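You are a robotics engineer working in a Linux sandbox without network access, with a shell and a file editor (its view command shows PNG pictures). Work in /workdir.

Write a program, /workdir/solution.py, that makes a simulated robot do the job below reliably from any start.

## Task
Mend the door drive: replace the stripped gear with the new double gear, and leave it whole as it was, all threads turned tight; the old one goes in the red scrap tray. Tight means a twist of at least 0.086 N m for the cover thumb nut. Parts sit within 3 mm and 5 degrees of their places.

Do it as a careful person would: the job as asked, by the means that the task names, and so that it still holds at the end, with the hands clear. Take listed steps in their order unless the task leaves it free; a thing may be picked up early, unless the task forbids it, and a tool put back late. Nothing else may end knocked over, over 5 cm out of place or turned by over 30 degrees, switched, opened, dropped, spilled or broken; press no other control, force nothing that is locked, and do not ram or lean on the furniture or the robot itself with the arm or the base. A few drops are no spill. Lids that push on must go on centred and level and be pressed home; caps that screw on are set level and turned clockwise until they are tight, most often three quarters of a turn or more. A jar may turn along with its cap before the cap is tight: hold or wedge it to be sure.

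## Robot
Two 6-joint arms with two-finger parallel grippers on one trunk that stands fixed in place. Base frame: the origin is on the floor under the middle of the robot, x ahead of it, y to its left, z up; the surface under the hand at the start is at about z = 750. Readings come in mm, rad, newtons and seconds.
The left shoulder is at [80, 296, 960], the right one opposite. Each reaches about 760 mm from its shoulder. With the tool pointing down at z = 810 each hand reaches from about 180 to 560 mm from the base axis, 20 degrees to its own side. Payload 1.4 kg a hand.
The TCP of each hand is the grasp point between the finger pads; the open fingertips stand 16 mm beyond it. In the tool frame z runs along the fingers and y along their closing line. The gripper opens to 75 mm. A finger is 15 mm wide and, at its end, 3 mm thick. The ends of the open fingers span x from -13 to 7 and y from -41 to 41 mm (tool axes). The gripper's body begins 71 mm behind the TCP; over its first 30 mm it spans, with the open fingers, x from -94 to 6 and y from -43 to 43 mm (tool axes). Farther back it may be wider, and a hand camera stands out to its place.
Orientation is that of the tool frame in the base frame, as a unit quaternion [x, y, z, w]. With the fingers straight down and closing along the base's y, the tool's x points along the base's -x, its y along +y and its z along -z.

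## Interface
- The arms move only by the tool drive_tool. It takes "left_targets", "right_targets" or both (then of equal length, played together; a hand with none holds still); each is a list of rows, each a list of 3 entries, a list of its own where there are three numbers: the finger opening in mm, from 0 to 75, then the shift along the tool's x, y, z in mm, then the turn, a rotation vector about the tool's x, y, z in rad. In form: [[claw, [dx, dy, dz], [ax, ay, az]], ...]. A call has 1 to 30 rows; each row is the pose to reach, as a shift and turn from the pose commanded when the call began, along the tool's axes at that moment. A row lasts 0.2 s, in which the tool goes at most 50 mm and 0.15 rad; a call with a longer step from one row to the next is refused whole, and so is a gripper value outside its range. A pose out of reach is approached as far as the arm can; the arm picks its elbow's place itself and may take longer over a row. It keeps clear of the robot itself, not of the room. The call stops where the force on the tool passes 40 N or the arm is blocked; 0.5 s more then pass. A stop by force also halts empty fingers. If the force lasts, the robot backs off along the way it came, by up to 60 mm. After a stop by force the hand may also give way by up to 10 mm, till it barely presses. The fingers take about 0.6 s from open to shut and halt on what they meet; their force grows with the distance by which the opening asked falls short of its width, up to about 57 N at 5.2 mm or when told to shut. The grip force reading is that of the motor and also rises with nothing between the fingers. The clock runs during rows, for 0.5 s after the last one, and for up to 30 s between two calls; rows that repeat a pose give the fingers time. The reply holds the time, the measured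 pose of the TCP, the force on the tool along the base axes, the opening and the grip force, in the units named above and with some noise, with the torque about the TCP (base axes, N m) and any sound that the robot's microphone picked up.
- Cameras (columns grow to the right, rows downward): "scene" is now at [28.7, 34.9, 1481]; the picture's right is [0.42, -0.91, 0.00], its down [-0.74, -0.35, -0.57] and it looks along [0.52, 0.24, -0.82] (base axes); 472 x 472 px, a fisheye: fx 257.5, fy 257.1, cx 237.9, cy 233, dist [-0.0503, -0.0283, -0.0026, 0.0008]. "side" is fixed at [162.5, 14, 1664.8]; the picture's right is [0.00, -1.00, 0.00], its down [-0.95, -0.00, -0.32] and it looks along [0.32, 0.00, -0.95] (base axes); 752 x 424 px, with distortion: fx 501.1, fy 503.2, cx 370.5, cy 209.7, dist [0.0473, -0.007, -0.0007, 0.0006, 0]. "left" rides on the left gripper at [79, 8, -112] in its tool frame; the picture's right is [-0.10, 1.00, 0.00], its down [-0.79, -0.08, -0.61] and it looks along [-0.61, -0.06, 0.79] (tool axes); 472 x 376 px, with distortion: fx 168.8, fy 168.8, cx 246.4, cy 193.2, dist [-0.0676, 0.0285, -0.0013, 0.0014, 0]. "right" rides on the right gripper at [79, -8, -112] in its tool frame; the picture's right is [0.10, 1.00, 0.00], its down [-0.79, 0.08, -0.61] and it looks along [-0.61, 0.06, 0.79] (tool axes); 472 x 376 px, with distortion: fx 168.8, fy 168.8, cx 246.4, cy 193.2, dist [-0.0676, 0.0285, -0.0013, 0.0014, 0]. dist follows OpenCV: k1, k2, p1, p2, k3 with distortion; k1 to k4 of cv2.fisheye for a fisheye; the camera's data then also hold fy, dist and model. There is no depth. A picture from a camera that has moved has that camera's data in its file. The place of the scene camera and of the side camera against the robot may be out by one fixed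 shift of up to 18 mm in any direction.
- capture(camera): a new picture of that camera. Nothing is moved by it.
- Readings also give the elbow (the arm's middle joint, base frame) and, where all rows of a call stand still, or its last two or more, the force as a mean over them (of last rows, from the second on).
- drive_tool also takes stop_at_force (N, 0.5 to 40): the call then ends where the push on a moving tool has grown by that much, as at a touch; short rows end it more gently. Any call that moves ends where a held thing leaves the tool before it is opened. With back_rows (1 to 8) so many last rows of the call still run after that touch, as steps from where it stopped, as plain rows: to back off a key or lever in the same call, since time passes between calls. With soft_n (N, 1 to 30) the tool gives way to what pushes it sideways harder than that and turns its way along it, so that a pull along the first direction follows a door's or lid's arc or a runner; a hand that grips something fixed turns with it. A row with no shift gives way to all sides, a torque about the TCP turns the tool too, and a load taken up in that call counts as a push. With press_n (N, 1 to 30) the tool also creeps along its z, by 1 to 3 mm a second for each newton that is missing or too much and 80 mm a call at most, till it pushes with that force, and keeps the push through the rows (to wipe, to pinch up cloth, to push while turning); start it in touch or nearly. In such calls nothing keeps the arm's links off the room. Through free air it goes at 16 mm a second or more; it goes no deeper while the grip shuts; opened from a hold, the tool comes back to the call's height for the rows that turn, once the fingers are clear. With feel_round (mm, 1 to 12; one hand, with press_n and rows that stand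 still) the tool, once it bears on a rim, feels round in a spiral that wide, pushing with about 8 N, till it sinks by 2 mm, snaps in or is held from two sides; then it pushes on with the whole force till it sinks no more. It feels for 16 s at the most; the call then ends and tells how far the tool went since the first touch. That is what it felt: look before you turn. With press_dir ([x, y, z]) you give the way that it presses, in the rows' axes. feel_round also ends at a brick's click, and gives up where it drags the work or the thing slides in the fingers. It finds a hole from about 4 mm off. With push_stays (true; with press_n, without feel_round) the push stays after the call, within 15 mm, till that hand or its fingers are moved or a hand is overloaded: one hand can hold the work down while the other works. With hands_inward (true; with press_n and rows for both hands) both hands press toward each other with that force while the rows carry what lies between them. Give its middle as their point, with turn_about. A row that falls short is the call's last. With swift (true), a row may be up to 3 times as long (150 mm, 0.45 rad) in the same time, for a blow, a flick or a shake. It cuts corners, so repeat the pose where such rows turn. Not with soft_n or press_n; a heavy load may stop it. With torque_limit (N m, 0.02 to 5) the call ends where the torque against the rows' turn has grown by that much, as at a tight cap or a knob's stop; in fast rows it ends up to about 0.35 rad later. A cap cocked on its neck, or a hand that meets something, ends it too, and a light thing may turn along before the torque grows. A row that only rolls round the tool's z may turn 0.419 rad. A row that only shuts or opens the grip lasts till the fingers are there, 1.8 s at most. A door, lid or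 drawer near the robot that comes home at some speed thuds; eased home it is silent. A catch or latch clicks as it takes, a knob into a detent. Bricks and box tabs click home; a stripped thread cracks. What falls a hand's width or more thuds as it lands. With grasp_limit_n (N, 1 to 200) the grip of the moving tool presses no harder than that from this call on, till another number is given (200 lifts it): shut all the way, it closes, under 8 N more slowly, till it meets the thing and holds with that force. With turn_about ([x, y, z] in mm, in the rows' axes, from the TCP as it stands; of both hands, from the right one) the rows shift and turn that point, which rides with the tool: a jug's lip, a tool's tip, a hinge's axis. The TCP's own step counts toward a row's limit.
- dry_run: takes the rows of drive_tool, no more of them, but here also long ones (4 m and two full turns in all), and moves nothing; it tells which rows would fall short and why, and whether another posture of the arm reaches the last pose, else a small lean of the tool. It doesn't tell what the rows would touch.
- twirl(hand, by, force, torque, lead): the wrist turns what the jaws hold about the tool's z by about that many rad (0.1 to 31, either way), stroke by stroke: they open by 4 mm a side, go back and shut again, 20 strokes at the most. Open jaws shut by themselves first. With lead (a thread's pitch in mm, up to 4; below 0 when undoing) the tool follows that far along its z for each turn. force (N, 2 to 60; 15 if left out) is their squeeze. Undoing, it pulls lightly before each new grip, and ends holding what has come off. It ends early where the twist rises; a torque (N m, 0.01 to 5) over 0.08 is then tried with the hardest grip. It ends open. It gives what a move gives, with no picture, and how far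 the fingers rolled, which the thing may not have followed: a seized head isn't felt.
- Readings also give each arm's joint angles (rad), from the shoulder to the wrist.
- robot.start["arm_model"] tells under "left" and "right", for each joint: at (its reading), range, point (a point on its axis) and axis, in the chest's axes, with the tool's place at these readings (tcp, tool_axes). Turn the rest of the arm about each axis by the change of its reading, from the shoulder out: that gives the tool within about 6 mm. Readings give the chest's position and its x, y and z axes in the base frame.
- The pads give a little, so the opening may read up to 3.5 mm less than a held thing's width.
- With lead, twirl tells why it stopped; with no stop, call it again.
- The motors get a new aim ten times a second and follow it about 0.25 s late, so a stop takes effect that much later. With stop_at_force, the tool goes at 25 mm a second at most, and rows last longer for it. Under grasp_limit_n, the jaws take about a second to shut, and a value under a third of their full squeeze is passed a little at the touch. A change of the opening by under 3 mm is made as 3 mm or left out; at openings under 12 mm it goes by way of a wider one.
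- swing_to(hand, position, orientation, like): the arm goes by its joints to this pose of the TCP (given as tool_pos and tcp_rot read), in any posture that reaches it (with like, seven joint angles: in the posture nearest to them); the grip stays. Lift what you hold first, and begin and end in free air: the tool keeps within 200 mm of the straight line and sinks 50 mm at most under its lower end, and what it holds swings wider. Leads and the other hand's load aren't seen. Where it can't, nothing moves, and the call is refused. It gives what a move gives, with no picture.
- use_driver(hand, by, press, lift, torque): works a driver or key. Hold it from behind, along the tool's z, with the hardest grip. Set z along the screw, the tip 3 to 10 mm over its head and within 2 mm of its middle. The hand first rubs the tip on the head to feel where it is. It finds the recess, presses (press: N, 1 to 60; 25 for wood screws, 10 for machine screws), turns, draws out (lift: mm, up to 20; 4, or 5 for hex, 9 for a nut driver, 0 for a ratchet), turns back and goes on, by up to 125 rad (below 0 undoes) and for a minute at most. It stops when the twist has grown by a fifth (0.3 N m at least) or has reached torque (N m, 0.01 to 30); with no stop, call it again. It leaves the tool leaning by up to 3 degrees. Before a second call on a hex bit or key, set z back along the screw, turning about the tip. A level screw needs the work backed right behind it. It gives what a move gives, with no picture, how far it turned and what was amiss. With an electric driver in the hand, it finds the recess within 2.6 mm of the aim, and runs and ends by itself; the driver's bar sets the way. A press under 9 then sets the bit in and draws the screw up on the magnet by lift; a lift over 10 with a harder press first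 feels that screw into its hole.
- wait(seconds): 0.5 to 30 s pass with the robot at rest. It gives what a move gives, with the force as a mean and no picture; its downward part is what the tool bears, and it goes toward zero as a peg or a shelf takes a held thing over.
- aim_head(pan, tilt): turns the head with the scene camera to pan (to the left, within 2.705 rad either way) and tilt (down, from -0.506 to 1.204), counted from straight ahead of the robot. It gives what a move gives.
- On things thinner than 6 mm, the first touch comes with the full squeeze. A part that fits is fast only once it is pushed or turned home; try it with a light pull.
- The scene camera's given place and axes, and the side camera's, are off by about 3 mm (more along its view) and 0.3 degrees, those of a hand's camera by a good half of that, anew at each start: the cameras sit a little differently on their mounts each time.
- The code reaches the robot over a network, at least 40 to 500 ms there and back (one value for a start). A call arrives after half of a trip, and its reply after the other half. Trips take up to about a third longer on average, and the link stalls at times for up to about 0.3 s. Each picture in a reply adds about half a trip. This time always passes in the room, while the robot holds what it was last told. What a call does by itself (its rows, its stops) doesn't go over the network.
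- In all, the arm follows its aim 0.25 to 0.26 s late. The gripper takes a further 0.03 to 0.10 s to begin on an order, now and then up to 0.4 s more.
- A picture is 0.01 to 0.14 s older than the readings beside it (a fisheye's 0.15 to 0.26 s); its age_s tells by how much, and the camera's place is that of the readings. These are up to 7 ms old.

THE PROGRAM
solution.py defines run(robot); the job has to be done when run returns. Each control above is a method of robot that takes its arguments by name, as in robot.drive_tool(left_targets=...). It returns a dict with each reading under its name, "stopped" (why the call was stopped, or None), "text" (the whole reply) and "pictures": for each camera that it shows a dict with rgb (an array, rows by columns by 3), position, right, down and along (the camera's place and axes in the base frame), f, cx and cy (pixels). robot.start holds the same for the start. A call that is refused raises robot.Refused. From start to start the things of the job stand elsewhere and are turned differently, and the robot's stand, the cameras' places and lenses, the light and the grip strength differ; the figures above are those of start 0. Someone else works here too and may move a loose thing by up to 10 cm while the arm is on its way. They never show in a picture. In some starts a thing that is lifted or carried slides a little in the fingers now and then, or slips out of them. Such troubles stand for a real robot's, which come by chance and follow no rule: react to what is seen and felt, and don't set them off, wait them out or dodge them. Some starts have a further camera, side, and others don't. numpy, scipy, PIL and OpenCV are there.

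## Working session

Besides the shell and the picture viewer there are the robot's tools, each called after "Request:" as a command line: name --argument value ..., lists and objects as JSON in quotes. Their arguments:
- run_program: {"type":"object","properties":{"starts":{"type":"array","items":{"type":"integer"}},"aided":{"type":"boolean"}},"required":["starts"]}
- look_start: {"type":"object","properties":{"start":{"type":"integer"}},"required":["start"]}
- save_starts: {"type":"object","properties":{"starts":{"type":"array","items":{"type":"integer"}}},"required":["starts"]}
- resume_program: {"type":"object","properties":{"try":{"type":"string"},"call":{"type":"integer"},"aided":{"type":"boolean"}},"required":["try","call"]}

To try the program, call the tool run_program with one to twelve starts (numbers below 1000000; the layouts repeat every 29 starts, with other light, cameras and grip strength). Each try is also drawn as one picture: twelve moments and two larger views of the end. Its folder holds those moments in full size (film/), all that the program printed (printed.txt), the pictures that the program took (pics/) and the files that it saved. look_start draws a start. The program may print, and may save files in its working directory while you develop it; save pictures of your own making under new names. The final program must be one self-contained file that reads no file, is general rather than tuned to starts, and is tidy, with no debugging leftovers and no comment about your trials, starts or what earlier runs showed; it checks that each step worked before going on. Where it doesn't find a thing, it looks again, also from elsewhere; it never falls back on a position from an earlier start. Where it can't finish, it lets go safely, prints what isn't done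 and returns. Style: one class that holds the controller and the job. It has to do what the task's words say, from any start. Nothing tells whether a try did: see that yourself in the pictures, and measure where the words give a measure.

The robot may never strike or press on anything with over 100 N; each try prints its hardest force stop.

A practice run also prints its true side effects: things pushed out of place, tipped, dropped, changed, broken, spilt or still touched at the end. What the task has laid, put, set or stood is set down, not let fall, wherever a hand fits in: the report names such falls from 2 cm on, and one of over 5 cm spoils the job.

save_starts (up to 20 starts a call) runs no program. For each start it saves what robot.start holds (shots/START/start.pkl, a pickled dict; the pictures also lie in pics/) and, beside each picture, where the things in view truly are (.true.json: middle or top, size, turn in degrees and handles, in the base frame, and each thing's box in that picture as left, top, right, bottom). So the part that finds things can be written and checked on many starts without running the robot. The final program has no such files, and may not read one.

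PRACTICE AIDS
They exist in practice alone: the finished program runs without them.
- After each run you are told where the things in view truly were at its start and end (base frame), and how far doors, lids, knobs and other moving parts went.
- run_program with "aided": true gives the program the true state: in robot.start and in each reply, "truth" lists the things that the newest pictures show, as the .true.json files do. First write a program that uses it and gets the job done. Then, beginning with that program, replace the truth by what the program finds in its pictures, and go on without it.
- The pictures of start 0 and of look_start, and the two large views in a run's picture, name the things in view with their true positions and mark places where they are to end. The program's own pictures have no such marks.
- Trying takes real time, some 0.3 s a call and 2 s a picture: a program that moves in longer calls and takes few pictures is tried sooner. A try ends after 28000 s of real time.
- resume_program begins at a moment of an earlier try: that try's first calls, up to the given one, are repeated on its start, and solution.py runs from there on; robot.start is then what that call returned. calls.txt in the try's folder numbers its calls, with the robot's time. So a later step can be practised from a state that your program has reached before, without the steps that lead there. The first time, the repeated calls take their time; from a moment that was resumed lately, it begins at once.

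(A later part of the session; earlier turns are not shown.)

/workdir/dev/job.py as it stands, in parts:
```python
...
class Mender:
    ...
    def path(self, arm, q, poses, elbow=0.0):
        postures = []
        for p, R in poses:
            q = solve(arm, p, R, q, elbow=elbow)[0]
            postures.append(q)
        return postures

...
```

```bash
cd /workdir; sed -n 900,1480p dev/job.py
```

```text
        if thing.radius and not thing.mounted:
            wish = np.clip(yaw_of(self.drive.R), ahead - 1.4, ahead + 1.4) if arm is self.left else ahead
            headings = [wish] + sorted(ahead + np.arange(-1.6, 1.7, 0.2), key=lambda heading: abs(heading - wish))
        but = [thing] + ([other for other in self.known() if other.mounted] + [self.drive]) * thing.mounted
        for lean in sorted(LEANS, key=lambda lean: lean < thing.lean):
            for heading in headings:
                p, R = self.grip_pose(arm, thing, hand_axes(heading, lean))
                if (self.room(p, R, thing.claw, but=but + [self.board]) > 5 and (blind or not self.hidden(arm, thing, R))
                        and all(reaches(arm, p + z * UP, R, 0.04 if thing.mounted else 0.15) for z in (0, 30))):
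                    return R
        return None

    def close_in(self, arm, thing, R):
        """Bring the open fingers round a thing in stages, with a look at each; False if it isn't there."""
        top = max(STUD_TOP * thing.mounted, np.concatenate(placed(thing))[:, 2].max())
        first, hidden = top + 22 - thing.p[2] - thing.grip, self.hidden(arm, thing, R)
        arm.claw = thing.claw
        self.travel(arm, *self.grip_pose(arm, thing, R, first))
        for stage, above in enumerate((11, 0, 0, 0, 0)):
            before = thing.p
            if thing.mounted or hidden:
                seen = self.look(arm).placed or stage > 0 or hidden
            elif stage:
                seen = self.spot(self.snap(arm), thing, anywhere=False, firmness=0.1 * stage ** 2) or stage > 1
            else:
                seen = self.spot(self.look(arm), thing)
                thing.p = thing.p if seen else None
            if not seen or np.linalg.norm((thing.p - before)[:2]) > 20:
                if stage:
                    self.rise(arm, first)
                return False
            if not thing.radius:
                R = spin(wrap(yaw_of(thing.R) - heading_of(R), np.pi)) @ R
            p = self.grip_pose(arm, thing, R, above - thing.dip * (not thing.mounted))[0]
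            if not above and np.linalg.norm(p - self.pose(arm)[0]) < 2.8:
                break
            self.move(arm, p, R, 6.0)
        return True

    def centre_line(self, arm, thing):
        """A gripped part is on its shaft: learn from that where, in the pictures, the fingers' middle lies."""
        p, R = self.pose(arm)
        if abs(wrap(heading_of(R) - yaw_of(self.drive.R))) < 0.5 or thing is self.nut:
            shaft = np.r_[self.seat(thing)[:2], thing.p[2] + thing.grip]
            arm.grasp[1] += 0.5 * (R[:, 1] @ (shaft - p) - arm.grasp[1])

    def grasp(self, arm, thing):
        """Shut the fingers on a thing and measure how they hold it; False if they don't."""
        self.squeeze(arm, thing.squeeze)
        if abs(arm.opening - thing.width) > 2.5:
            self.let_go(arm, thing.claw)
            return False

        def between_fingers():
            thing.p = thing.p - R[:, 1] * [1, 1, 0] * (R[:, 1] @ (thing.p + thing.grip * UP - p - R @ arm.grasp))

        if thing.mounted and self.look(arm, in_touch=True).placed:
            self.centre_line(arm, thing)
        p, R = self.pose(arm)
        if not thing.mounted:
            between_fingers()
            thing.R = spin(heading_of(R))
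            self.spot(self.snap(arm), thing, anywhere=False, firmness=0.3)
            between_fingers()
        axes = turn(np.cross(UP, -R[2, 1] * R[:, 1])) @ spin(heading_of(R))
        arm.held, arm.hold, thing.mounted = thing, (R.T @ (thing.p - p), R.T @ axes), False
        return True

    def pick(self, arm, thing, blind=False):
        """Grip a thing where it lies; one that is on the drive is also drawn off its shaft."""
        misses = 0
        for _ in range(7):
            if thing.p is None or blind:
                self.search(arm, thing)
            R, mounted = self.choose_grip(arm, thing, blind), thing.mounted
            if R is None:
                raise OutOfReach(f"the {arm.name} hand can't get at the {thing.name}")
            if not self.close_in(arm, thing, R):
                continue
            if self.grasp(arm, thing):
                return self.draw_off(arm) if mounted else None
            self.rise(arm, 35)
            misses += 1
            if misses == 3:
                thing.mounted, thing.p = False, None
        raise Trouble(f"the {thing.name} could not be gripped")

    def fetch(self, arm, thing):
        """Pick a thing; where the hand can't see it or can't get at it, it is first brought to a better place."""
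        try:
            self.pick(arm, thing)
        except OutOfReach:
            helper = arm
            if self.choose_grip(arm, thing, blind=True) is None:
                helper = self.right if arm is self.left else self.left
                self.park(arm)
            self.pick(helper, thing, blind=True)
            self.lay_aside(helper, HAND_OVER_PLACE, arm)
            if helper is not arm:
                self.park(helper)
            self.pick(arm, thing)

    def place_fits(self, arm, place, yaw, spacing, for_arm):
        """Whether the hand can set its part down there, and whether another one, if asked, can then get it."""
        thing = arm.held
        p, R = self.carry_pose(arm, place, yaw)
        if self.room(p, R, thing.claw, but=[thing, self.board]) < spacing / 2:
            return False
        if not (reaches(arm, p + 25 * UP, R) and reaches(arm, p, R)):
            return False
        thing.p, thing.R = place, spin(yaw)
        grip = self.choose_grip(for_arm, thing) if for_arm else R
        self.carry_along()
        return grip is not None and (for_arm is not self.left or abs(lean_of(grip) - thing.lean) < 0.05)

    def free_place(self, arm, wish, for_arm=None):
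        """A clear place on the board near `wish`, and a turn, for the held thing."""
        thing = arm.held
        self.take_stock()
        half = np.concatenate(thing.shape).max(0)
        footprint = lattice(np.linspace(-half[0], half[0], 7), np.linspace(-half[1], half[1], 4), [0])
        places = lattice(np.arange(half[0] - 280, 281 - half[0], 10), np.arange(half[1] - 106, 111 - half[1], 10), [0])
        places = [place for place in sorted(places, key=lambda place: np.linalg.norm(place[:2] - wish))
                  if all(np.linalg.norm((place - a.points[0])[:2]) < 560 for a in (arm, for_arm or arm))]
        gaps = [min(gap(place + footprint, other) for other in self.known(thing, self.board)) for place in places]
        for spacing in (30, 20, 12):
            for place in (place for place, free in zip(places, gaps) if free > spacing):
                ahead = radial(arm, place)
                yaw = np.clip(0, ahead - 1.4, ahead + 1.4) if thing.radius else 0
                if self.place_fits(arm, place, yaw, spacing, for_arm):
                    return place, yaw
        raise Trouble(f"there is no clear place for the {thing.name}")

    def set_down(self, arm, place, yaw, claw=None):
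        """Lower the held thing step by step until it stands, let go of it and rise."""
        thing = arm.held
        for above in np.arange(6, -19, -4):
            self.move(arm, *self.carry_pose(arm, place + above * UP, yaw), 5.0)
            if thing.p[2] > place[2] + above + 4.5 or arm.support > 7:
                break
        thing.p, thing.R = np.r_[thing.p[:2], place[2]], spin(yaw_of(thing.R))
        self.let_go(arm, claw or thing.claw)
        self.rise(arm, 32)

    def lay_aside(self, arm, wish, for_arm=None):
        thing = arm.held
        place, yaw = self.free_place(arm, self.drive.p[:2] + wish, for_arm)
        self.travel(arm, *self.carry_pose(arm, place + 22 * UP, yaw))
        self.look(arm)
        self.set_down(arm, place, yaw)
        if not self.spot(self.look(arm), thing):
            self.search(arm, thing)

    # ------------------------------------------------------------ the drive's parts

    def draw_off(self, arm):
        """Lift the held part straight up off its shaft."""
        thing = arm.held
        for _ in range(3):
            clear = np.r_[self.seat(thing)[:2], max(thing.perch, STUD_TOP * (not thing.radius)) + 12]
            self.move(arm, *self.carry_pose(arm, clear, yaw_of(thing.R)), 5.0)
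            self.look(arm)
            if thing.p[2] > clear[2] - 8:
                return
        raise Trouble(f"the {thing.name} does not come off")

    def press_on(self, arm, down):
        """Press the held part down in small steps of the joints for as long as it gives."""
        thing, height = arm.held, np.inf
        while thing.perch - 8 < thing.p[2] < height - 0.8:
            height = thing.p[2]
            self.send(arm, [arm.aim + 3 * down] * 2)

    def gauge_hold(self, arm, share=1.0):
        """The held part rests on its shaft's tip: correct the hold by that; gives the change in the part's place.

        Whether the picture misled or the part has slid, one that hangs lower also hangs farther from the camera.
        """
        thing, (p, R) = arm.held, self.pose(arm)
        ray = thing.p + thing.faces[0][:, 2].max() * UP - p - R @ arm.eye
        shift = share * (thing.perch - thing.p[2]) * (UP + 0.75 * (share == 1) * ray * [1, 1, 0] / ray[2])
        arm.hold = arm.hold[0] + R.T @ shift, arm.hold[1]
        self.carry_along()
        return shift

    def thread_on(self, arm, yaw):
        """Get the held part's bore over its shaft: set it on the tip, see where it landed, hop and try again.

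        It is first set down beside the bore, which tells how it hangs in the fingers. After that each hop goes to
        the likeliest place of the bore that is left.
        """
        thing, best, chance, too_high = arm.held, np.array([-1.0, 3.3]), None, 0
        for above, go in ((24, self.travel), (10, self.move)):
            go(arm, *self.carry_pose(arm, np.r_[self.seat(thing)[:2] + best / 2, thing.perch + above], yaw))
            self.look(arm)
        offsets = lattice(*[np.arange(-5, 5.01, 0.1)] * 2, [0]).reshape(101, 101, 3)[..., :2]
        shaft = self.seat(thing)[:2]
        on_tip = solve(arm, *self.carry_pose(arm, np.r_[shaft, thing.perch], yaw), arm.q)[0]
        per_mm = np.linalg.inv(forward(arm, on_tip)[2])[:, :3]
        down = -per_mm[:, 2]
        lead = JOINT_FRICTION * np.r_[1, 1, np.sign(down[2:4]), 0, 0]
        trim = spin(radial(arm, thing.p))[:2, :2] @ [-1.2, -2]
        for attempt in range(28):
            q = on_tip + per_mm[:, :2] @ (self.seat(thing)[:2] - shaft + best + trim)
            up, land = q - lead - 7 * down - [0.008, 0, 0, 0, 0, 0], q + lead + 5 * down
            half = np.r_[land[0], (up[1:] + land[1:]) / 2]
            self.send(arm, [half, up, up, half, land])
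            if chance is None or thing.p[2] < thing.perch - 0.8:
                self.press_on(arm, down)
            self.look(arm, in_touch=True)
            depth, miss = thing.perch - thing.p[2], (thing.p - self.seat(thing))[:2]
            trim += (best - miss) * max(0.45, 1 / (1 + 0.5 * attempt))
            too_high = too_high + 1 if chance is not None and depth < -2.5 else 0
            if np.abs(trim).max() > 9 or too_high == 3:
                break
            if chance is None and miss[1] < 2.2:
                continue
            if chance is None:
                shift = self.gauge_hold(arm)
                on_tip = on_tip - per_mm @ shift
                away = np.linalg.norm(offsets / [np.hypot(0.75, 0.3 * shift[2]), 0.75], axis=-1)
                chance = np.exp(-0.5 * away ** 2) + 0.1 * np.exp(-0.5 * (away / 2.3) ** 2)
            elif depth > thing.sink:
                return np.linalg.norm(miss) < 6
            else:
                chance *= 1 - 0.85 * np.exp(-(np.linalg.norm(offsets - miss, axis=-1) / 0.7) ** 4)
                on_tip = on_tip - per_mm @ self.gauge_hold(arm, 0.0 if too_high else 0.6)
            best = offsets[np.unravel_index(cv2.GaussianBlur(chance, (0, 0), 5).argmax(), chance.shape)]
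        self.rise(arm, 20)
        return False

    def centre_hold(self, arm):
        """The held part is on its shaft: correct by that where it sits in the hand."""
        miss = (arm.held.p - self.seat(arm.held)) * [1, 1, 0]
        arm.hold = arm.hold[0] - self.pose(arm)[1].T @ miss, arm.hold[1]
        self.carry_along()
        self.centre_line(arm, arm.held)

    def work_home(self, arm, yaw):
        """Lower the held part along its shaft and work it to and fro until it drops onto its seat."""
        thing = arm.held
        play, twist, slack = (2.5, 0.07, 3) if thing.radius else (4, 0.015, 2)
        wiggles = [np.array(wiggle) * [play, play, twist] for wiggle in (
            (0, 0, 0), (0, 0, 2), (0, 0, -2), (1, 0, 0), (0, 1, 1), (-1, 0, 3), (0, -1, -1), (0, 0, -3), (0, 0, 0))]
        last = np.zeros(3)
        for wiggle in [last] * int(thing.p[2] > thing.seat[2] + 14) + wiggles:
            start, end = thing.p[2], max(thing.p[2] - 20, thing.seat[2] - 4)
            count = int(max((start - end) / 4, np.abs((wiggle - last) / [2, 2, 0.02]).max())) + 1
            poses = [self.carry_pose(arm, np.r_[self.seat(thing)[:2] + [x, y], z], yaw + turned)
                     for (x, y, turned), z in zip(np.linspace(last, wiggle, count + 1)[1:],
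                                                  np.linspace(start, end, count + 1)[1:])]
            self.follow(arm, self.path(arm, arm.q, poses))
            self.look(arm, in_touch=True)
            if thing.p[2] < thing.seat[2] + slack:
                return True
            last = wiggle
        return False

    def take_off(self, thing, wish, for_arm=None):
        for _ in range(4):
            try:
                self.fetch(self.left, thing)
                return self.lay_aside(self.left, wish, for_arm)
            except Dropped as trouble:
                print(trouble)
        raise Trouble(f"the {thing.name} could not be taken off")

    def reaches_shaft(self, arm, thing, R):
        """Whether the hand, with these axes, can take a part all the way down its shaft."""
        point = np.r_[self.seat(thing)[:2], thing.grip] - R @ arm.grasp
        return all(reaches(arm, point + z * UP, R, 0) for z in (thing.seat[2], thing.perch + 12))

    def fitting_lean(self, arm, thing, slack=0.04):
        """The least lean with which the hand gets a part to its shaft, even if it leans less by `slack`."""
        yaw = yaw_of(self.drive.R)
        return next((lean for lean in LEANS[:3] if self.reaches_shaft(arm, thing, hand_axes(yaw, lean - slack))), LEANS[3])

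    def leave(self, arm):
        """Let go of the held part where it is, on the drive."""
        arm.held.mounted = True
        self.let_go(arm, arm.held.claw)

    def put_on(self, thing, wish):
        """Fetch a part, thread it onto its shaft and work it home; the nut is left once its thread has caught."""
        arm, slack = self.left, 0.04
        for _ in range(7):
            try:
                thing.lean = self.fitting_lean(arm, thing, slack)
                self.fetch(arm, thing)
                yaw = yaw_of(self.drive.R)
                R = spin(yaw) @ arm.hold[1].T
                if not self.reaches_shaft(arm, thing, R):
                    slack += 0.06 * (lean_of(R) > thing.lean - 0.06)
                    thing.lean = self.fitting_lean(arm, thing, slack)
                elif lean_of(R) < max(MOST_LEAN, thing.lean + 0.06) and self.thread_on(arm, yaw):
                    if thing.radius:
                        self.centre_hold(arm)
                    if thing is self.nut and self.start_thread(arm):
                        return self.leave(arm)
                    if thing is not self.nut and self.work_home(arm, yaw):
                        self.leave(arm)
                        return self.rise(arm, STUD_TOP + 22 - thing.p[2] - thing.grip)
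                    self.draw_off(arm)
                self.lay_aside(arm, wish, arm)
            except Dropped as trouble:
                print(trouble)
                if thing is self.nut and thing.mounted and thing.rise < THREAD_LENGTH:
                    return None
        raise Trouble(f"the {thing.name} could not be fitted")

    def heading(self, arm):
        p, R = self.pose(arm)
        return radial(arm, p) + wrap(heading_of(R) - radial(arm, p))

    def stroke_range(self, arm):
        """The lean and the two headings between which the hand can go round the nut."""
        ahead = radial(arm, self.nut.p)
        for lean in LEANS:
            ends = []
            for way in (-1, 1):
                heading = ahead
                while abs(heading - ahead) < 1.85 and reaches(
                        arm, *self.grip_pose(arm, self.nut, hand_axes(heading + 0.1 * way, lean), 6)):
                    heading += 0.1 * way
                ends.append(heading)
            if ends[1] - ends[0] > 1.5:
                return lean, *ends
        raise Trouble("the hand can't go round the nut")

    def swing(self, arm, lean, end):
        """With open fingers, go round the nut to another heading."""
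        start = self.heading(arm)
        headings = np.linspace(start, end, int(abs(end - start) / 0.14) + 2)[1:]
        self.follow(arm, self.path(arm, arm.q, [self.grip_pose(arm, self.nut, hand_axes(h, lean)) for h in headings]))
        self.look(arm)

    def grip_nut(self, arm, lean, heading):
        self.swing(arm, lean, heading)
        for _ in range(3):
            for _ in range(2):
                p, R = self.grip_pose(arm, self.nut, hand_axes(heading, lean))
                if np.linalg.norm(p - self.pose(arm)[0]) > 2.8:
                    self.move(arm, p, R)
                    self.look(arm)
            if self.grasp(arm, self.nut):
                return
            self.look(arm)
        raise Trouble("the nut could not be gripped")

    def turn_nut(self, arm, end, push=0.0, step=0.14, **options):
        """Turn the held nut to another heading, following its thread; gives why that was stopped, or None."""
        nut, start = self.nut, self.heading(arm)
        headings = np.linspace(start, end, int(abs(end - start) / step) + 2)[1:]
        heights = nut.rise - push + THREAD_PITCH * (headings - start) / (2 * np.pi)
        poses = [self.carry_pose(arm, self.seat(nut) + z * UP, h) for z, h in zip(heights, headings)]
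        try:
            return self.follow(arm, self.path(arm, arm.q, poses), **options)
        finally:
            turns = (self.heading(arm) - start) / (2 * np.pi)
            self.turns += turns
            nut.rise = np.clip(nut.rise + THREAD_PITCH * turns, 0, THREAD_LENGTH)

    def nut_is_free(self, arm):
        """Pull lightly at the held nut; if it doesn't come, it is left on its thread."""
        p, R = self.pose(arm)
        self.rise(arm, 10)
        if self.pose(arm)[0][2] > p[2] + 2.5:
            self.rise(arm, 10)
            if self.pose(arm)[0][2] > p[2] + 6.5:
                return True
            self.move(arm, p - 3 * UP, R)
        return False

    def approach_nut(self, arm):
        """Bring the open fingers round the nut; gives the lean and the headings for the strokes."""
        views = (self.overlook(arm, self.drive.p - offset) for offset in ([60, 0, 0], [110, 40, 0], [20, 40, 0]))
        if not any(view and view.placed for view in views):
            raise Trouble("the hand camera doesn't find the drive")
        lean, first, last = self.stroke_range(arm)
        heading = np.clip(0, first, last)
        if not any(self.close_in(arm, self.nut, hand_axes(heading, lean)) for _ in range(2)):
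            raise Trouble("the hand camera doesn't find the nut")
        for share in (0.5, 1):
            self.swing(arm, lean, heading + share * (last - heading))
        return lean, first, last

    def unscrew_nut(self):
        arm, nut = self.left, self.nut
        lean, first, last = self.approach_nut(arm)
        while nut.mounted:
            if self.turns > 12:
                raise Trouble("the nut doesn't come off")
            self.grip_nut(arm, lean, first)
            try:
                self.turn_nut(arm, last)
                if self.nut_is_free(arm):
                    self.draw_off(arm)
                    self.lay_aside(arm, NUT_PLACE)
                else:
                    self.leave(arm)
            except Dropped as trouble:
                print(trouble)
        if nut.p is None:
            self.search(arm, nut)

    def start_thread(self, arm):
        """Give the held nut a first turn on its stud; gives whether the thread has caught."""
        turns, start = self.turns, max(self.heading(arm), self.stroke_range(arm)[1] + 1)
        for end in (start, start - 1):
            self.turns, self.nut.rise = turns, THREAD_LENGTH
            self.turn_nut(arm, end, push=3)
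        if not self.nut_is_free(arm):
            return True
        self.turns, self.nut.rise = turns, THREAD_LENGTH
        return False

    def tighten(self, arm, friction, end):
        """Turn on in small steps with the hardest grip; gives the highest twist that lasts."""
        twists = [0.0]
        while len(twists) < 3 or len(twists) < 10 and self.heading(arm) > end and max(twists[-4:]) > TWIST / 2:
            try:
                self.turn_nut(arm, self.heading(arm) - 0.1, push=1, step=0.03, grasp_limit_n=57)
            except Dropped as trouble:
                print(trouble)
                break
            readings = [arm.twist]
            for _ in range(2):
                self.take_readings(self.robot.wait(seconds=0.5))
                readings.append(arm.twist)
            twists.append(np.mean(readings) - friction)
            if min(twists[-2:]) > FIRM_TWIST or twists[-1] > 1.4 * FIRM_TWIST:
                return twists[-1]
        return max(map(min, twists, twists[1:]), default=0.0)

    def run_nut_down(self, arm):
        """Turn the nut down, stroke by stroke; gives the twist that two grips have reached.

        That goes on until it is firm, or until many grips have found it tight and get no further.
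        """
        lean, last, first = self.stroke_range(arm)
        twists, frictions = [0.0] * 6, [0.06]
        while sorted(twists)[-2] < FIRM_TWIST and sorted(twists)[-6] < TWIST and self.turns > -4 and len(twists) < 60:
            self.grip_nut(arm, lean, first)
            friction, limit = np.median(frictions), TWIST if self.turns < 1.2 else 2.5 * TWIST
            try:
                if (twists[-1] > TWIST or self.turn_nut(arm, last + 0.3, push=3, torque_limit=limit)
                        or arm.twist > friction + 0.7 * limit):
                    twists.append(self.tighten(arm, friction, last + 0.1))
                else:
                    twists.append(0.0)
                    frictions.append(arm.twist)
            except Dropped as trouble:
                print(trouble)
                twists.append(0.0)
            if arm.held:
                self.leave(arm)
            else:
                self.nut.mounted = True
                self.carry_along()
                self.look(arm)
        self.rise(arm, 35)
        return sorted(twists)[-2]

    def screw_nut_on(self):
        undone, self.nut.rise = self.turns, THREAD_LENGTH
        self.put_on(self.nut, NUT_PLACE)
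        twist = self.run_nut_down(self.left)
        print(f"The nut took {undone - self.turns:.1f} turns, against {undone:.1f} to undo it, and {twist:.2f} N m.")
        if twist < TWIST:
            raise Trouble("the nut doesn't get tight")
        if self.turns > 1.5:
            raise Trouble("the nut jams before it is down")

    def lay_in_tray(self, arm):
        """Set the held gear down in the tray, leaning it as far as the arm's reach asks."""
        tray, (point, axes) = self.tray, arm.hold
        for _ in range(3):
            ahead = radial(arm, tray.p)
            place = tray.p + spin(ahead) @ [-10, 0, 3]
            for lean in LEANS[:5]:
                R = hand_axes(ahead, lean)
                lowest = ((np.concatenate(arm.held.shape) @ axes.T + point) @ R[2]).min()
                arm.hold = R.T @ np.r_[(R @ point)[:2], lowest], R.T @ spin(ahead)
                if reaches(arm, *self.carry_pose(arm, place + 36 * UP, ahead), 0.2):
                    break
            self.travel(arm, *self.carry_pose(arm, place + 36 * UP, ahead))
            before = tray.p
            if not self.spot(self.look(arm), tray):
                self.spot(self.head_view(), tray)
            if np.linalg.norm(tray.p - before) < 12:
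                return self.set_down(arm, place + tray.p - before, ahead, 26)
        raise Trouble("the tray doesn't stay in its place")

    def gear_in_tray(self):
        """Whether the head camera sees a patch of the gear's size inside the tray's red."""
        view, tray = self.head_view(), self.tray
        self.spot(view, tray)
        centres = lattice(np.arange(-27, 28, 3), np.arange(-21, 22, 3), [8]) @ tray.R.T + tray.p
        red = sample(view.red[0], project(view, centres[:, None] + drum(12, 0, 0))).mean(1)
        return red.min() < 0.3 < red.max()

    def scrap_old_gear(self):
        arm, gear, tray = self.right, self.old_gear, self.tray
        gear.lean = LEANS[1]
        self.park(self.left)
        self.take_stock()
        if tray.p is None:
            self.search(arm, tray)
        for _ in range(4):
            try:
                if gear.p is not None:
                    self.overlook(arm, gear.p, 110)
                self.fetch(arm, gear)
                self.lay_in_tray(arm)
            except Dropped as trouble:
                print(trouble)
            self.park(arm)
            if self.gear_in_tray():
                return
            gear.p = None
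        raise Trouble("the old gear could not be put in the tray")

    # ------------------------------------------------------------ the job

    def steps(self):
        return [
            ("find the drive", self.find_work),
            ("take off the nut", self.unscrew_nut),
            ("take off the cover", lambda: self.take_off(self.cover, COVER_PLACE)),
            ("take out the output gear", lambda: self.take_off(self.output_gear, GEAR_PLACE)),
            ("take out the stripped gear", lambda: self.take_off(self.old_gear, HAND_OVER_PLACE, self.right)),
            ("fit the new gear", lambda: self.put_on(self.new_gear, GEAR_PLACE)),
            ("fit the output gear", lambda: self.put_on(self.output_gear, GEAR_PLACE)),
            ("fit the cover", lambda: self.put_on(self.cover, COVER_PLACE)),
            ("screw the nut tight", self.screw_nut_on),
            ("put the stripped gear in the tray", self.scrap_old_gear),
        ]

    def put_away(self, arm):
        """Leave what is held on its seat if it is there, and else on the board."""
        if arm.held and np.linalg.norm(arm.held.p - self.seat(arm.held)) < 8:
            self.leave(arm)
        elif arm.held:
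            self.lay_aside(arm, GEAR_PLACE)

    def give_up(self):
        """Set down what is held and take the hands clear."""
        for arm in (self.left, self.right):
            for action in (self.put_away, self.park):
                try:
                    action(arm)
                except Exception as trouble:
                    print(trouble)

    def run(self):
        steps = self.steps()
        for number, (name, step) in enumerate(steps):
            try:
                step()
            except Exception as trouble:
                print(f"Stopped: {trouble}.")
                self.give_up()
                print("Not done: " + "; ".join(name for name, _ in steps[number:]) + ".")
                return
            print(f"Done: {name}.")


def run(robot):
    Mender(robot).run()
```

View /workdir/v/ends.png

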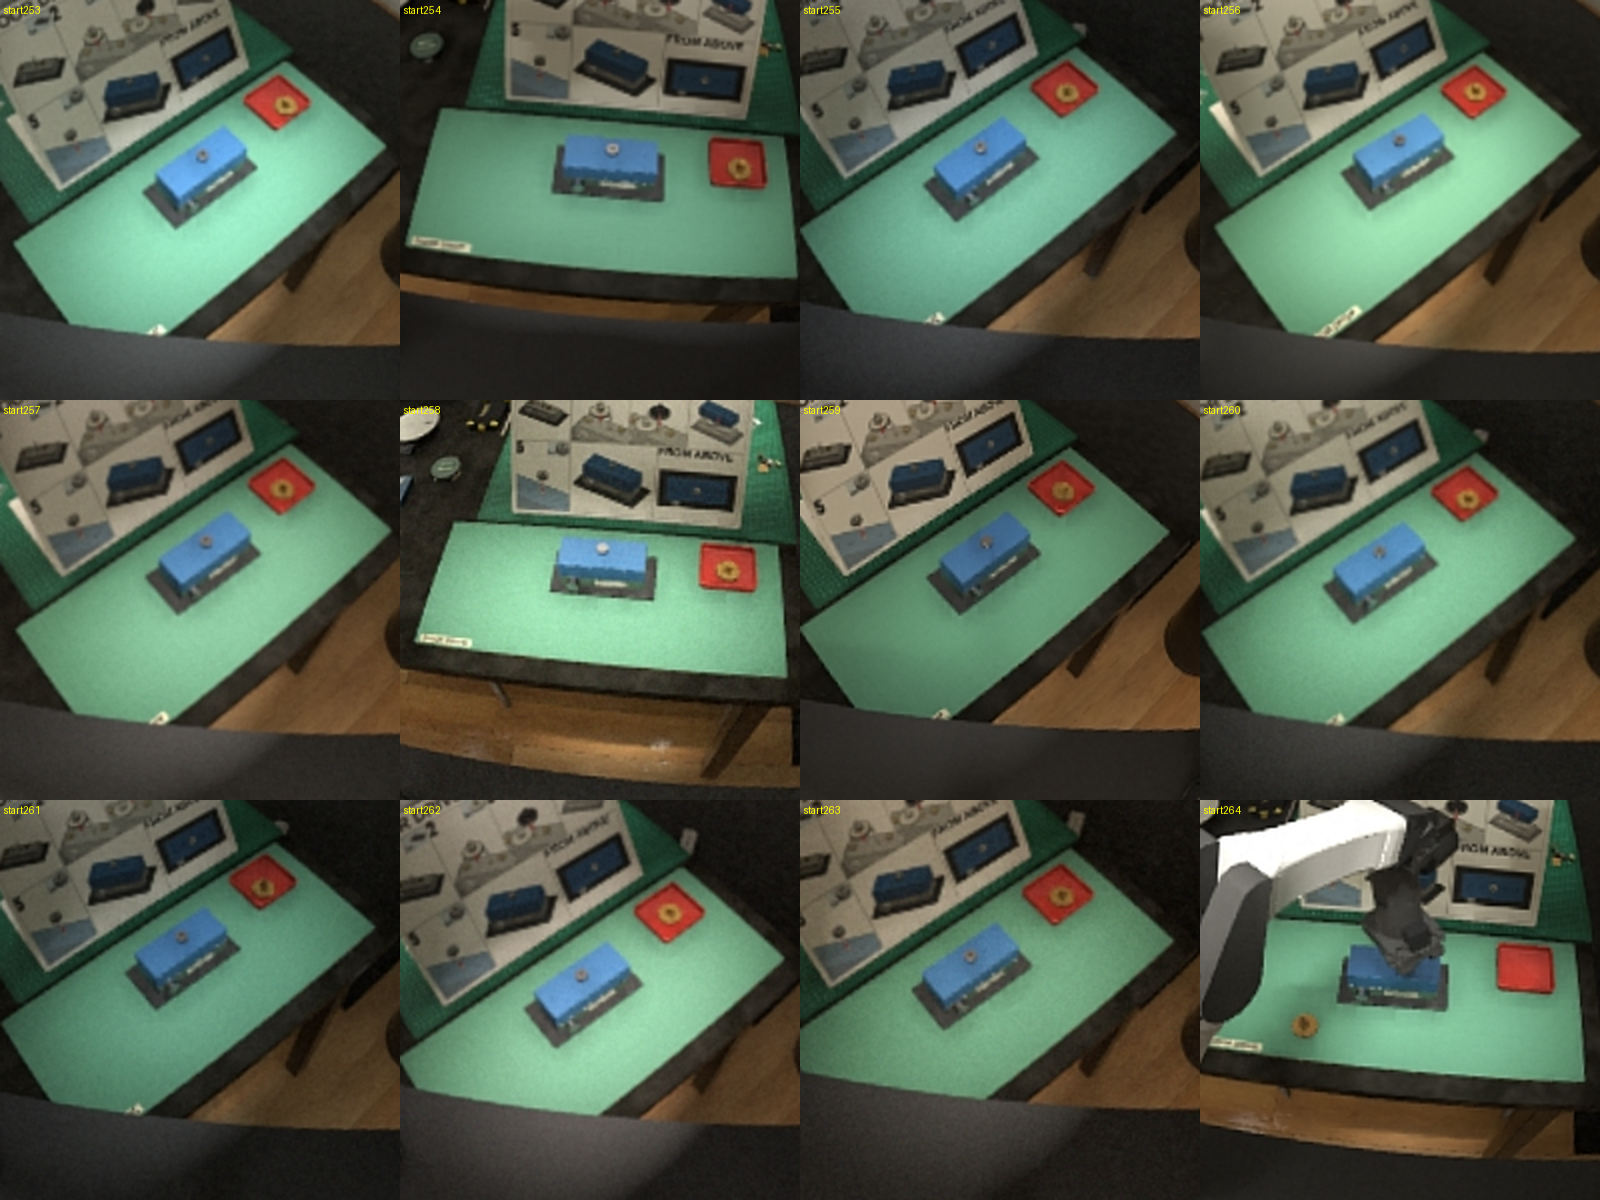

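```bash
cd /workdir/runs/030_start264; wc -l calls.txt; head -c 600 calls.txt; echo; awk '{print}' calls.txt | cut -c1-150 | sed -n '60,200p' | grep -v capture | head -70; ls pics | head; ls film
```

```text
722 calls.txt
1 3.3 s drive_tool
2 6.2 s drive_tool
3 7.8 s aim_head
4 8.0 s capture
5 16.1 s drive_tool
6 16.3 s capture
7 19.0 s drive_tool
8 19.2 s capture
9 21.2 s drive_tool
10 21.5 s capture
11 23.0 s drive_tool
12 23.2 s capture
13 26.6 s drive_tool
14 26.8 s capture
15 30.1 s drive_tool
16 30.4 s capture
17 37.4 s drive_tool
18 37.6 s capture
19 39.0 s drive_tool
20 39.2 s capture
21 40.5 s drive_tool
22 40.7 s capture
23 43.1 s drive_tool
24 43.3 s capture
25 50.1 s drive_tool
26 51.5 s drive_tool
27 52.6 s drive_tool
28 59.2 s drive_tool
29 59.4 s capture
30 62.0 s drive_tool
31 62.2 s capture
32 
61 132.7 s drive_tool
62 134.1 s drive_tool
63 135.2 s drive_tool
64 142.0 s drive_tool
66 143.5 s drive_tool
68 145.0 s drive_tool
70 147.7 s drive_tool
72 150.1 s drive_tool
73 151.4 s drive_tool
74 152.9 s drive_tool
76 154.6 s drive_tool
78 156.1 s drive_tool
80 158.8 s drive_tool
82 166.0 s drive_tool
83 167.3 s drive_tool
84 168.4 s drive_tool
85 175.2 s drive_tool
87 176.7 s drive_tool
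89 178.4 s drive_tool
91 181.1 s drive_tool
93 188.5 s drive_tool
94 189.8 s drive_tool
95 190.9 s drive_tool
96 197.8 s drive_tool
98 200.3 s drive_tool
100 207.5 s drive_tool
101 208.9 s drive_tool
102 210.0 s drive_tool
103 216.7 s drive_tool
105 219.4 s drive_tool
107 226.7 s drive_tool
108 228.0 s drive_tool
109 229.4 s drive_tool
110 230.7 s drive_tool
111 231.9 s drive_tool
112 238.6 s drive_tool
114 240.3 s drive_tool
116 242.0 s drive_tool
118 244.8 s drive_tool
120 251.9 s drive_tool
121 253.2 s drive_tool
122 254.5 s drive_tool
123 256.1 s drive_tool
126 264.2 s drive_tool
127 267.1 s drive_tool
128 268.6 s drive_tool
129 276.9 s drive_tool
130 279.0 s drive_tool
132 286.8 s drive_tool
134 289.7 s drive_tool
136 292.7 s drive_tool
138 294.8 s drive_tool
140 296.4 s drive_tool
142 299.1 s drive_tool
144 303.7 s drive_tool
147 309.5 s drive_tool
149 312.2 s drive_tool
150 313.3 s drive_tool
151 314.6 s drive_tool
152 315.8 s drive_tool
153 318.0 s drive_tool
155 322.0 s drive_tool
157 324.8 s drive_tool
159 326.7 s drive_tool
161 328.6 s drive_tool
163 332.6 s drive_tool
166 338.3 s drive_tool
168 340.8 s drive_tool
169 341.9 s drive_tool
170 343.0 s drive_tool
000_left.json
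000_left.png
000_right.json
000_right.png
000_scene.json
000_scene.png
000_side.json
000_side.png
005_scene.json
005_scene.png
00_0s.png
01_37s.png
02_103s.png
03_150s.png
04_217s.png
05_304s.png
06_404s.png
07_614s.png
08_697s.png
09_783s.png
10_924s.png
11_1034s.png
```

View /workdir/runs/030_start264/film.png

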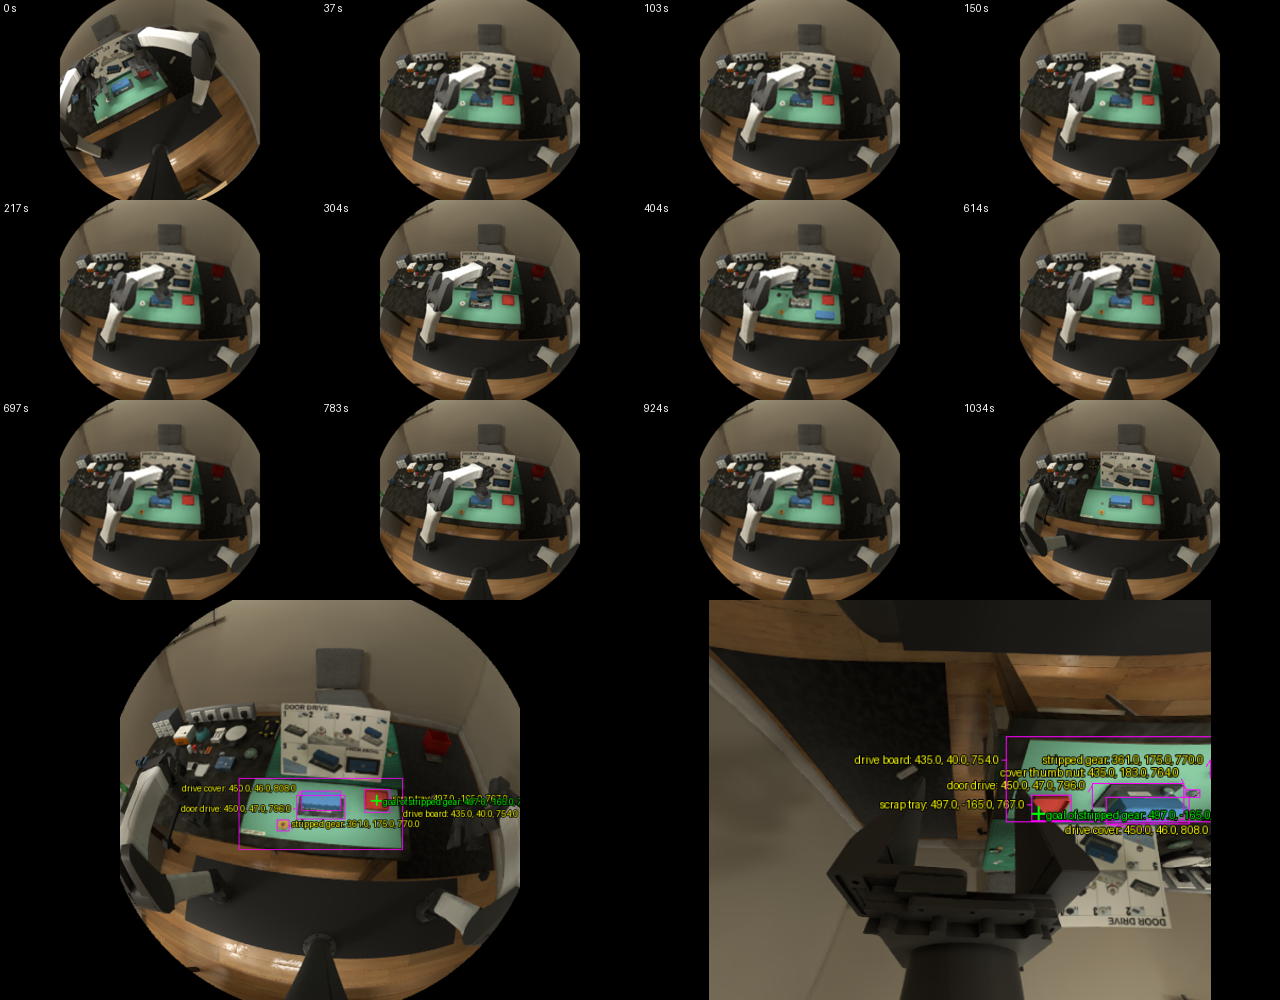

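```bash
cd /workdir/runs/030_start264; grep -n . calls.txt | awk '$2>595' | awk '{printf "%s:%s:%s ", $1,$2,substr($4,1,3)}' | sed 's/[0-9]*:\([0-9]*:[0-9.]*:\)/\1/g' | fold -w 200; echo; ls pics | grep png | awk -F_ '$1>400' | tr '\n' ' ' | sed 's/_left.png//g'
```

```text
370:596.8:dri 371:597.1:cap 372:598.6:dri 373:598.8:cap 374:600.7:dri 375:600.9:cap 376:602.6:dri 377:602.9:cap 378:605.3:dri 379:605.5:cap 380:609.6:dri 381:609.8:cap 382:611.5:dri 383:611.7:cap 384:
613.8:dri 385:614.9:dri 386:615.1:cap 387:616.9:dri 388:618.1:dri 389:618.3:cap 390:619.9:dri 391:622.7:dri 392:624.0:dri 393:625.4:dri 394:626.7:dri 395:626.9:cap 396:627.3:cap 397:632.7:dri 398:632.
9:cap 399:635.0:dri 400:636.1:dri 401:637.3:dri 402:638.6:dri 403:639.7:dri 404:641.9:dri 405:642.0:cap 406:643.8:dri 407:644.0:cap 408:646.1:dri 409:646.3:cap 410:647.9:dri 411:648.1:cap 412:650.8:dr
i 413:650.9:cap 414:655.3:dri 415:655.5:cap 416:657.2:dri 417:657.5:cap 418:659.4:dri 419:660.5:dri 420:660.7:cap 421:662.6:dri 422:662.9:cap 423:664.8:dri 424:665.0:cap 425:667.0:dri 426:667.1:cap 42
7:669.1:dri 428:669.3:cap 429:671.2:dri 430:671.4:cap 431:673.4:dri 432:673.5:cap 433:675.5:dri 434:675.7:cap 435:677.6:dri 436:677.8:cap 437:679.8:dri 438:680.0:cap 439:681.9:dri 440:682.1:cap 441:68
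4.0:dri 442:684.2:cap 443:686.1:dri 444:686.3:cap 445:688.2:dri 446:688.4:cap 447:690.4:dri 448:690.6:cap 449:692.5:dri 450:692.7:cap 451:694.6:dri 452:694.8:cap 453:696.7:dri 454:696.9:cap 455:698.8:
dri 456:699.0:cap 457:700.9:dri 458:701.1:cap 459:703.0:dri 460:703.2:cap 461:705.2:dri 462:705.4:cap 463:707.4:dri 464:707.6:cap 465:709.7:dri 466:709.9:cap 467:711.8:dri 468:712.0:cap 469:713.9:dri 
470:714.1:cap 471:716.0:dri 472:716.2:cap 473:718.1:dri 474:718.4:cap 475:720.3:dri 476:720.5:cap 477:724.7:dri 478:725.0:cap 479:727.1:dri 480:728.2:dri 481:729.5:dri 482:731.1:dri 483:732.2:dri 484:
734.3:dri 485:734.5:cap 486:736.2:dri 487:736.4:cap 488:738.3:dri 489:738.5:cap 490:740.2:dri 491:740.4:cap 492:742.9:dri 493:743.1:cap 494:747.1:dri 495:747.3:cap 496:749.1:dri 497:749.4:cap 498:751.
4:dri 499:752.5:dri 500:752.7:cap 501:754.6:dri 502:754.8:cap 503:756.8:dri 504:757.0:cap 505:758.9:dri 506:759.1:cap 507:761.0:dri 508:761.2:cap 509:763.2:dri 510:763.4:cap 511:765.3:dri 512:765.5:ca
p 513:767.4:dri 514:767.7:cap 515:769.6:dri 516:769.9:cap 517:771.8:dri 518:772.9:dri 519:774.0:dri 520:774.2:cap 521:775.9:dri 522:778.7:dri 523:780.0:dri 524:781.3:dri 525:782.7:dri 526:782.9:cap 52
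7:783.2:cap 528:788.7:dri 529:788.9:cap 530:791.0:dri 531:792.1:dri 532:793.4:dri 533:794.7:dri 534:795.9:dri 535:798.0:dri 536:798.2:cap 537:799.8:dri 538:800.0:cap 539:801.9:dri 540:802.1:cap 541:80
3.8:dri 542:804.0:cap 543:806.4:dri 544:806.7:cap 545:811.0:dri 546:811.2:cap 547:812.9:dri 548:813.1:cap 549:815.1:dri 550:816.2:dri 551:816.5:cap 552:818.4:dri 553:818.6:cap 554:820.7:dri 555:820.8:
cap 556:822.8:dri 557:823.0:cap 558:824.9:dri 559:825.1:cap 560:827.1:dri 561:827.3:cap 562:829.2:dri 563:829.4:cap 564:831.3:dri 565:831.5:cap 566:833.5:dri 567:833.7:cap 568:835.6:dri 569:835.8:cap 
570:837.8:dri 571:838.0:cap 572:839.9:dri 573:840.1:cap 574:842.0:dri 575:842.2:cap 576:844.1:dri 577:844.3:cap 578:846.2:dri 579:846.4:cap 580:848.4:dri 581:848.6:cap 582:850.5:dri 583:850.7:cap 584:
852.6:dri 585:852.7:cap 586:854.6:dri 587:854.8:cap 588:856.8:dri 589:857.0:cap 590:859.0:dri 591:859.1:cap 592:861.1:dri 593:861.3:cap 594:863.2:dri 595:863.5:cap 596:865.4:dri 597:865.6:cap 598:867.
7:dri 599:868.0:cap 600:869.9:dri 601:870.1:cap 602:872.0:dri 603:872.2:cap 604:874.2:dri 605:874.4:cap 606:876.3:dri 607:876.5:cap 608:881.4:dri 609:881.6:cap 610:883.7:dri 611:884.8:dri 612:886.1:dr
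i 613:887.6:dri 614:888.8:dri 615:890.9:dri 616:891.1:cap 617:892.7:dri 618:892.9:cap 619:894.8:dri 620:895.0:cap 621:896.7:dri 622:896.9:cap 623:899.3:dri 624:899.5:cap 625:903.6:dri 626:903.8:cap 62
7:905.5:dri 628:905.7:cap 629:907.7:dri 630:908.8:dri 631:909.1:cap 632:911.0:dri 633:911.3:cap 634:913.2:dri 635:913.4:cap 636:915.4:dri 637:915.5:cap 638:917.5:dri 639:917.7:cap 640:919.6:dri 641:91
9.8:cap 642:921.8:dri 643:922.0:cap 644:923.9:dri 645:924.2:cap 646:926.1:dri 647:926.3:cap 648:928.3:dri 649:928.5:cap 650:930.4:dri 651:930.6:cap 652:932.6:dri 653:932.8:cap 654:934.7:dri 655:935.9:
dri 656:936.1:cap 657:938.0:dri 658:938.2:cap 659:940.1:dri 660:940.3:cap 661:942.2:dri 662:942.5:cap 663:944.4:dri 664:944.6:cap 665:946.5:dri 666:946.7:cap 667:948.6:dri 668:949.7:dri 669:950.9:dri 
670:951.1:cap 671:952.8:dri 672:955.4:dri 673:956.7:dri 674:958.0:dri 675:959.6:dri 676:959.8:cap 677:960.1:cap 678:966.1:dri 679:966.3:cap 680:968.5:dri 681:969.6:dri 682:970.9:dri 683:972.4:dri 684:
973.5:dri 685:975.6:dri 686:975.8:cap 687:977.5:dri 688:977.6:cap 689:979.6:dri 690:979.8:cap 691:981.7:dri 692:981.9:cap 693:984.5:dri 694:984.8:cap 695:989.2:dri 696:989.5:cap 697:991.2:dri 698:991.
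4:cap 699:993.3:dri 700:994.4:dri 701:994.6:cap 702:996.5:dri 703:996.8:cap 704:998.5:dri 705:1001.3:dri 706:1002.6:dri 707:1003.9:dri 708:1005.6:dri 709:1005.8:cap 710:1006.3:cap 711:1011.9:dri 712:1
012.1:cap 713:1014.0:dri 714:1015.1:dri 715:1016.5:dri 716:1017.8:dri 717:1019.0:dri 718:1021.1:dri 719:1021.3:cap 720:1029.7:dri 721:1032.0:dri 722:1033.8:dri 
401 402_scene.png 404 411 413 415 417 419 421 423 427 430 436 437_scene.png 439 446 448 450 452 454 456 458 462 464 466 468 470 472 474 476 478 480 482 484 486 488 490 492 494 497 499 501 503 505 507 509 511 513 515 517 519_scene.png 521 528 530 532 534 536 538 540 543 545 547 550 552 554 556 558 560 564 570 571_scene.png 573 580 582 584 586 588 590 592 595 597 599 601 604 606 608 610 612 614 616 618 620 622 624 626 628 630 632 634 636 638 640 642 644 647 649 651 653_scene.png 655 662 664 666 668 670 672 674 677 679 681 683 685 687 689 692 694 696 698 700 703 705 707 709 711 713 717 723 724_scene.png 726 733 735 737 739 741 743 745 748 750 756 757_scene.png 759 766 
```

```bash
cd /workdir; cat > dev/t51.py <<'E'
import sys,cv2,numpy as np,glob,os
d=sys.argv[1]; lo,hi=int(sys.argv[2]),int(sys.argv[3]); st=int(sys.argv[4]) if len(sys.argv)>4 else 1
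fs=sorted(f for f in glob.glob(d+'/pics/*_left.png') if lo<=int(os.path.basename(f).split('_')[0])<=hi)[::st]
T=[]
for f in fs[:30]:
    im=cv2.imread(f); c=im[130:260,170:320]
    c=cv2.resize(c,None,fx=2,fy=2,interpolation=cv2.INTER_CUBIC)
    cv2.putText(c,os.path.basename(f).split('_')[0],(3,16),0,0.6,(0,255,255),2)
    T.append(c)
while len(T)%6:T.append(T[0]*0)
cv2.imwrite('v/m.png',np.vstack([np.hstack(T[i:i+6]) for i in range(0,len(T),6)]))
E
python dev/t51.py runs/030_start264 400 476
```

```text
(no output)
```

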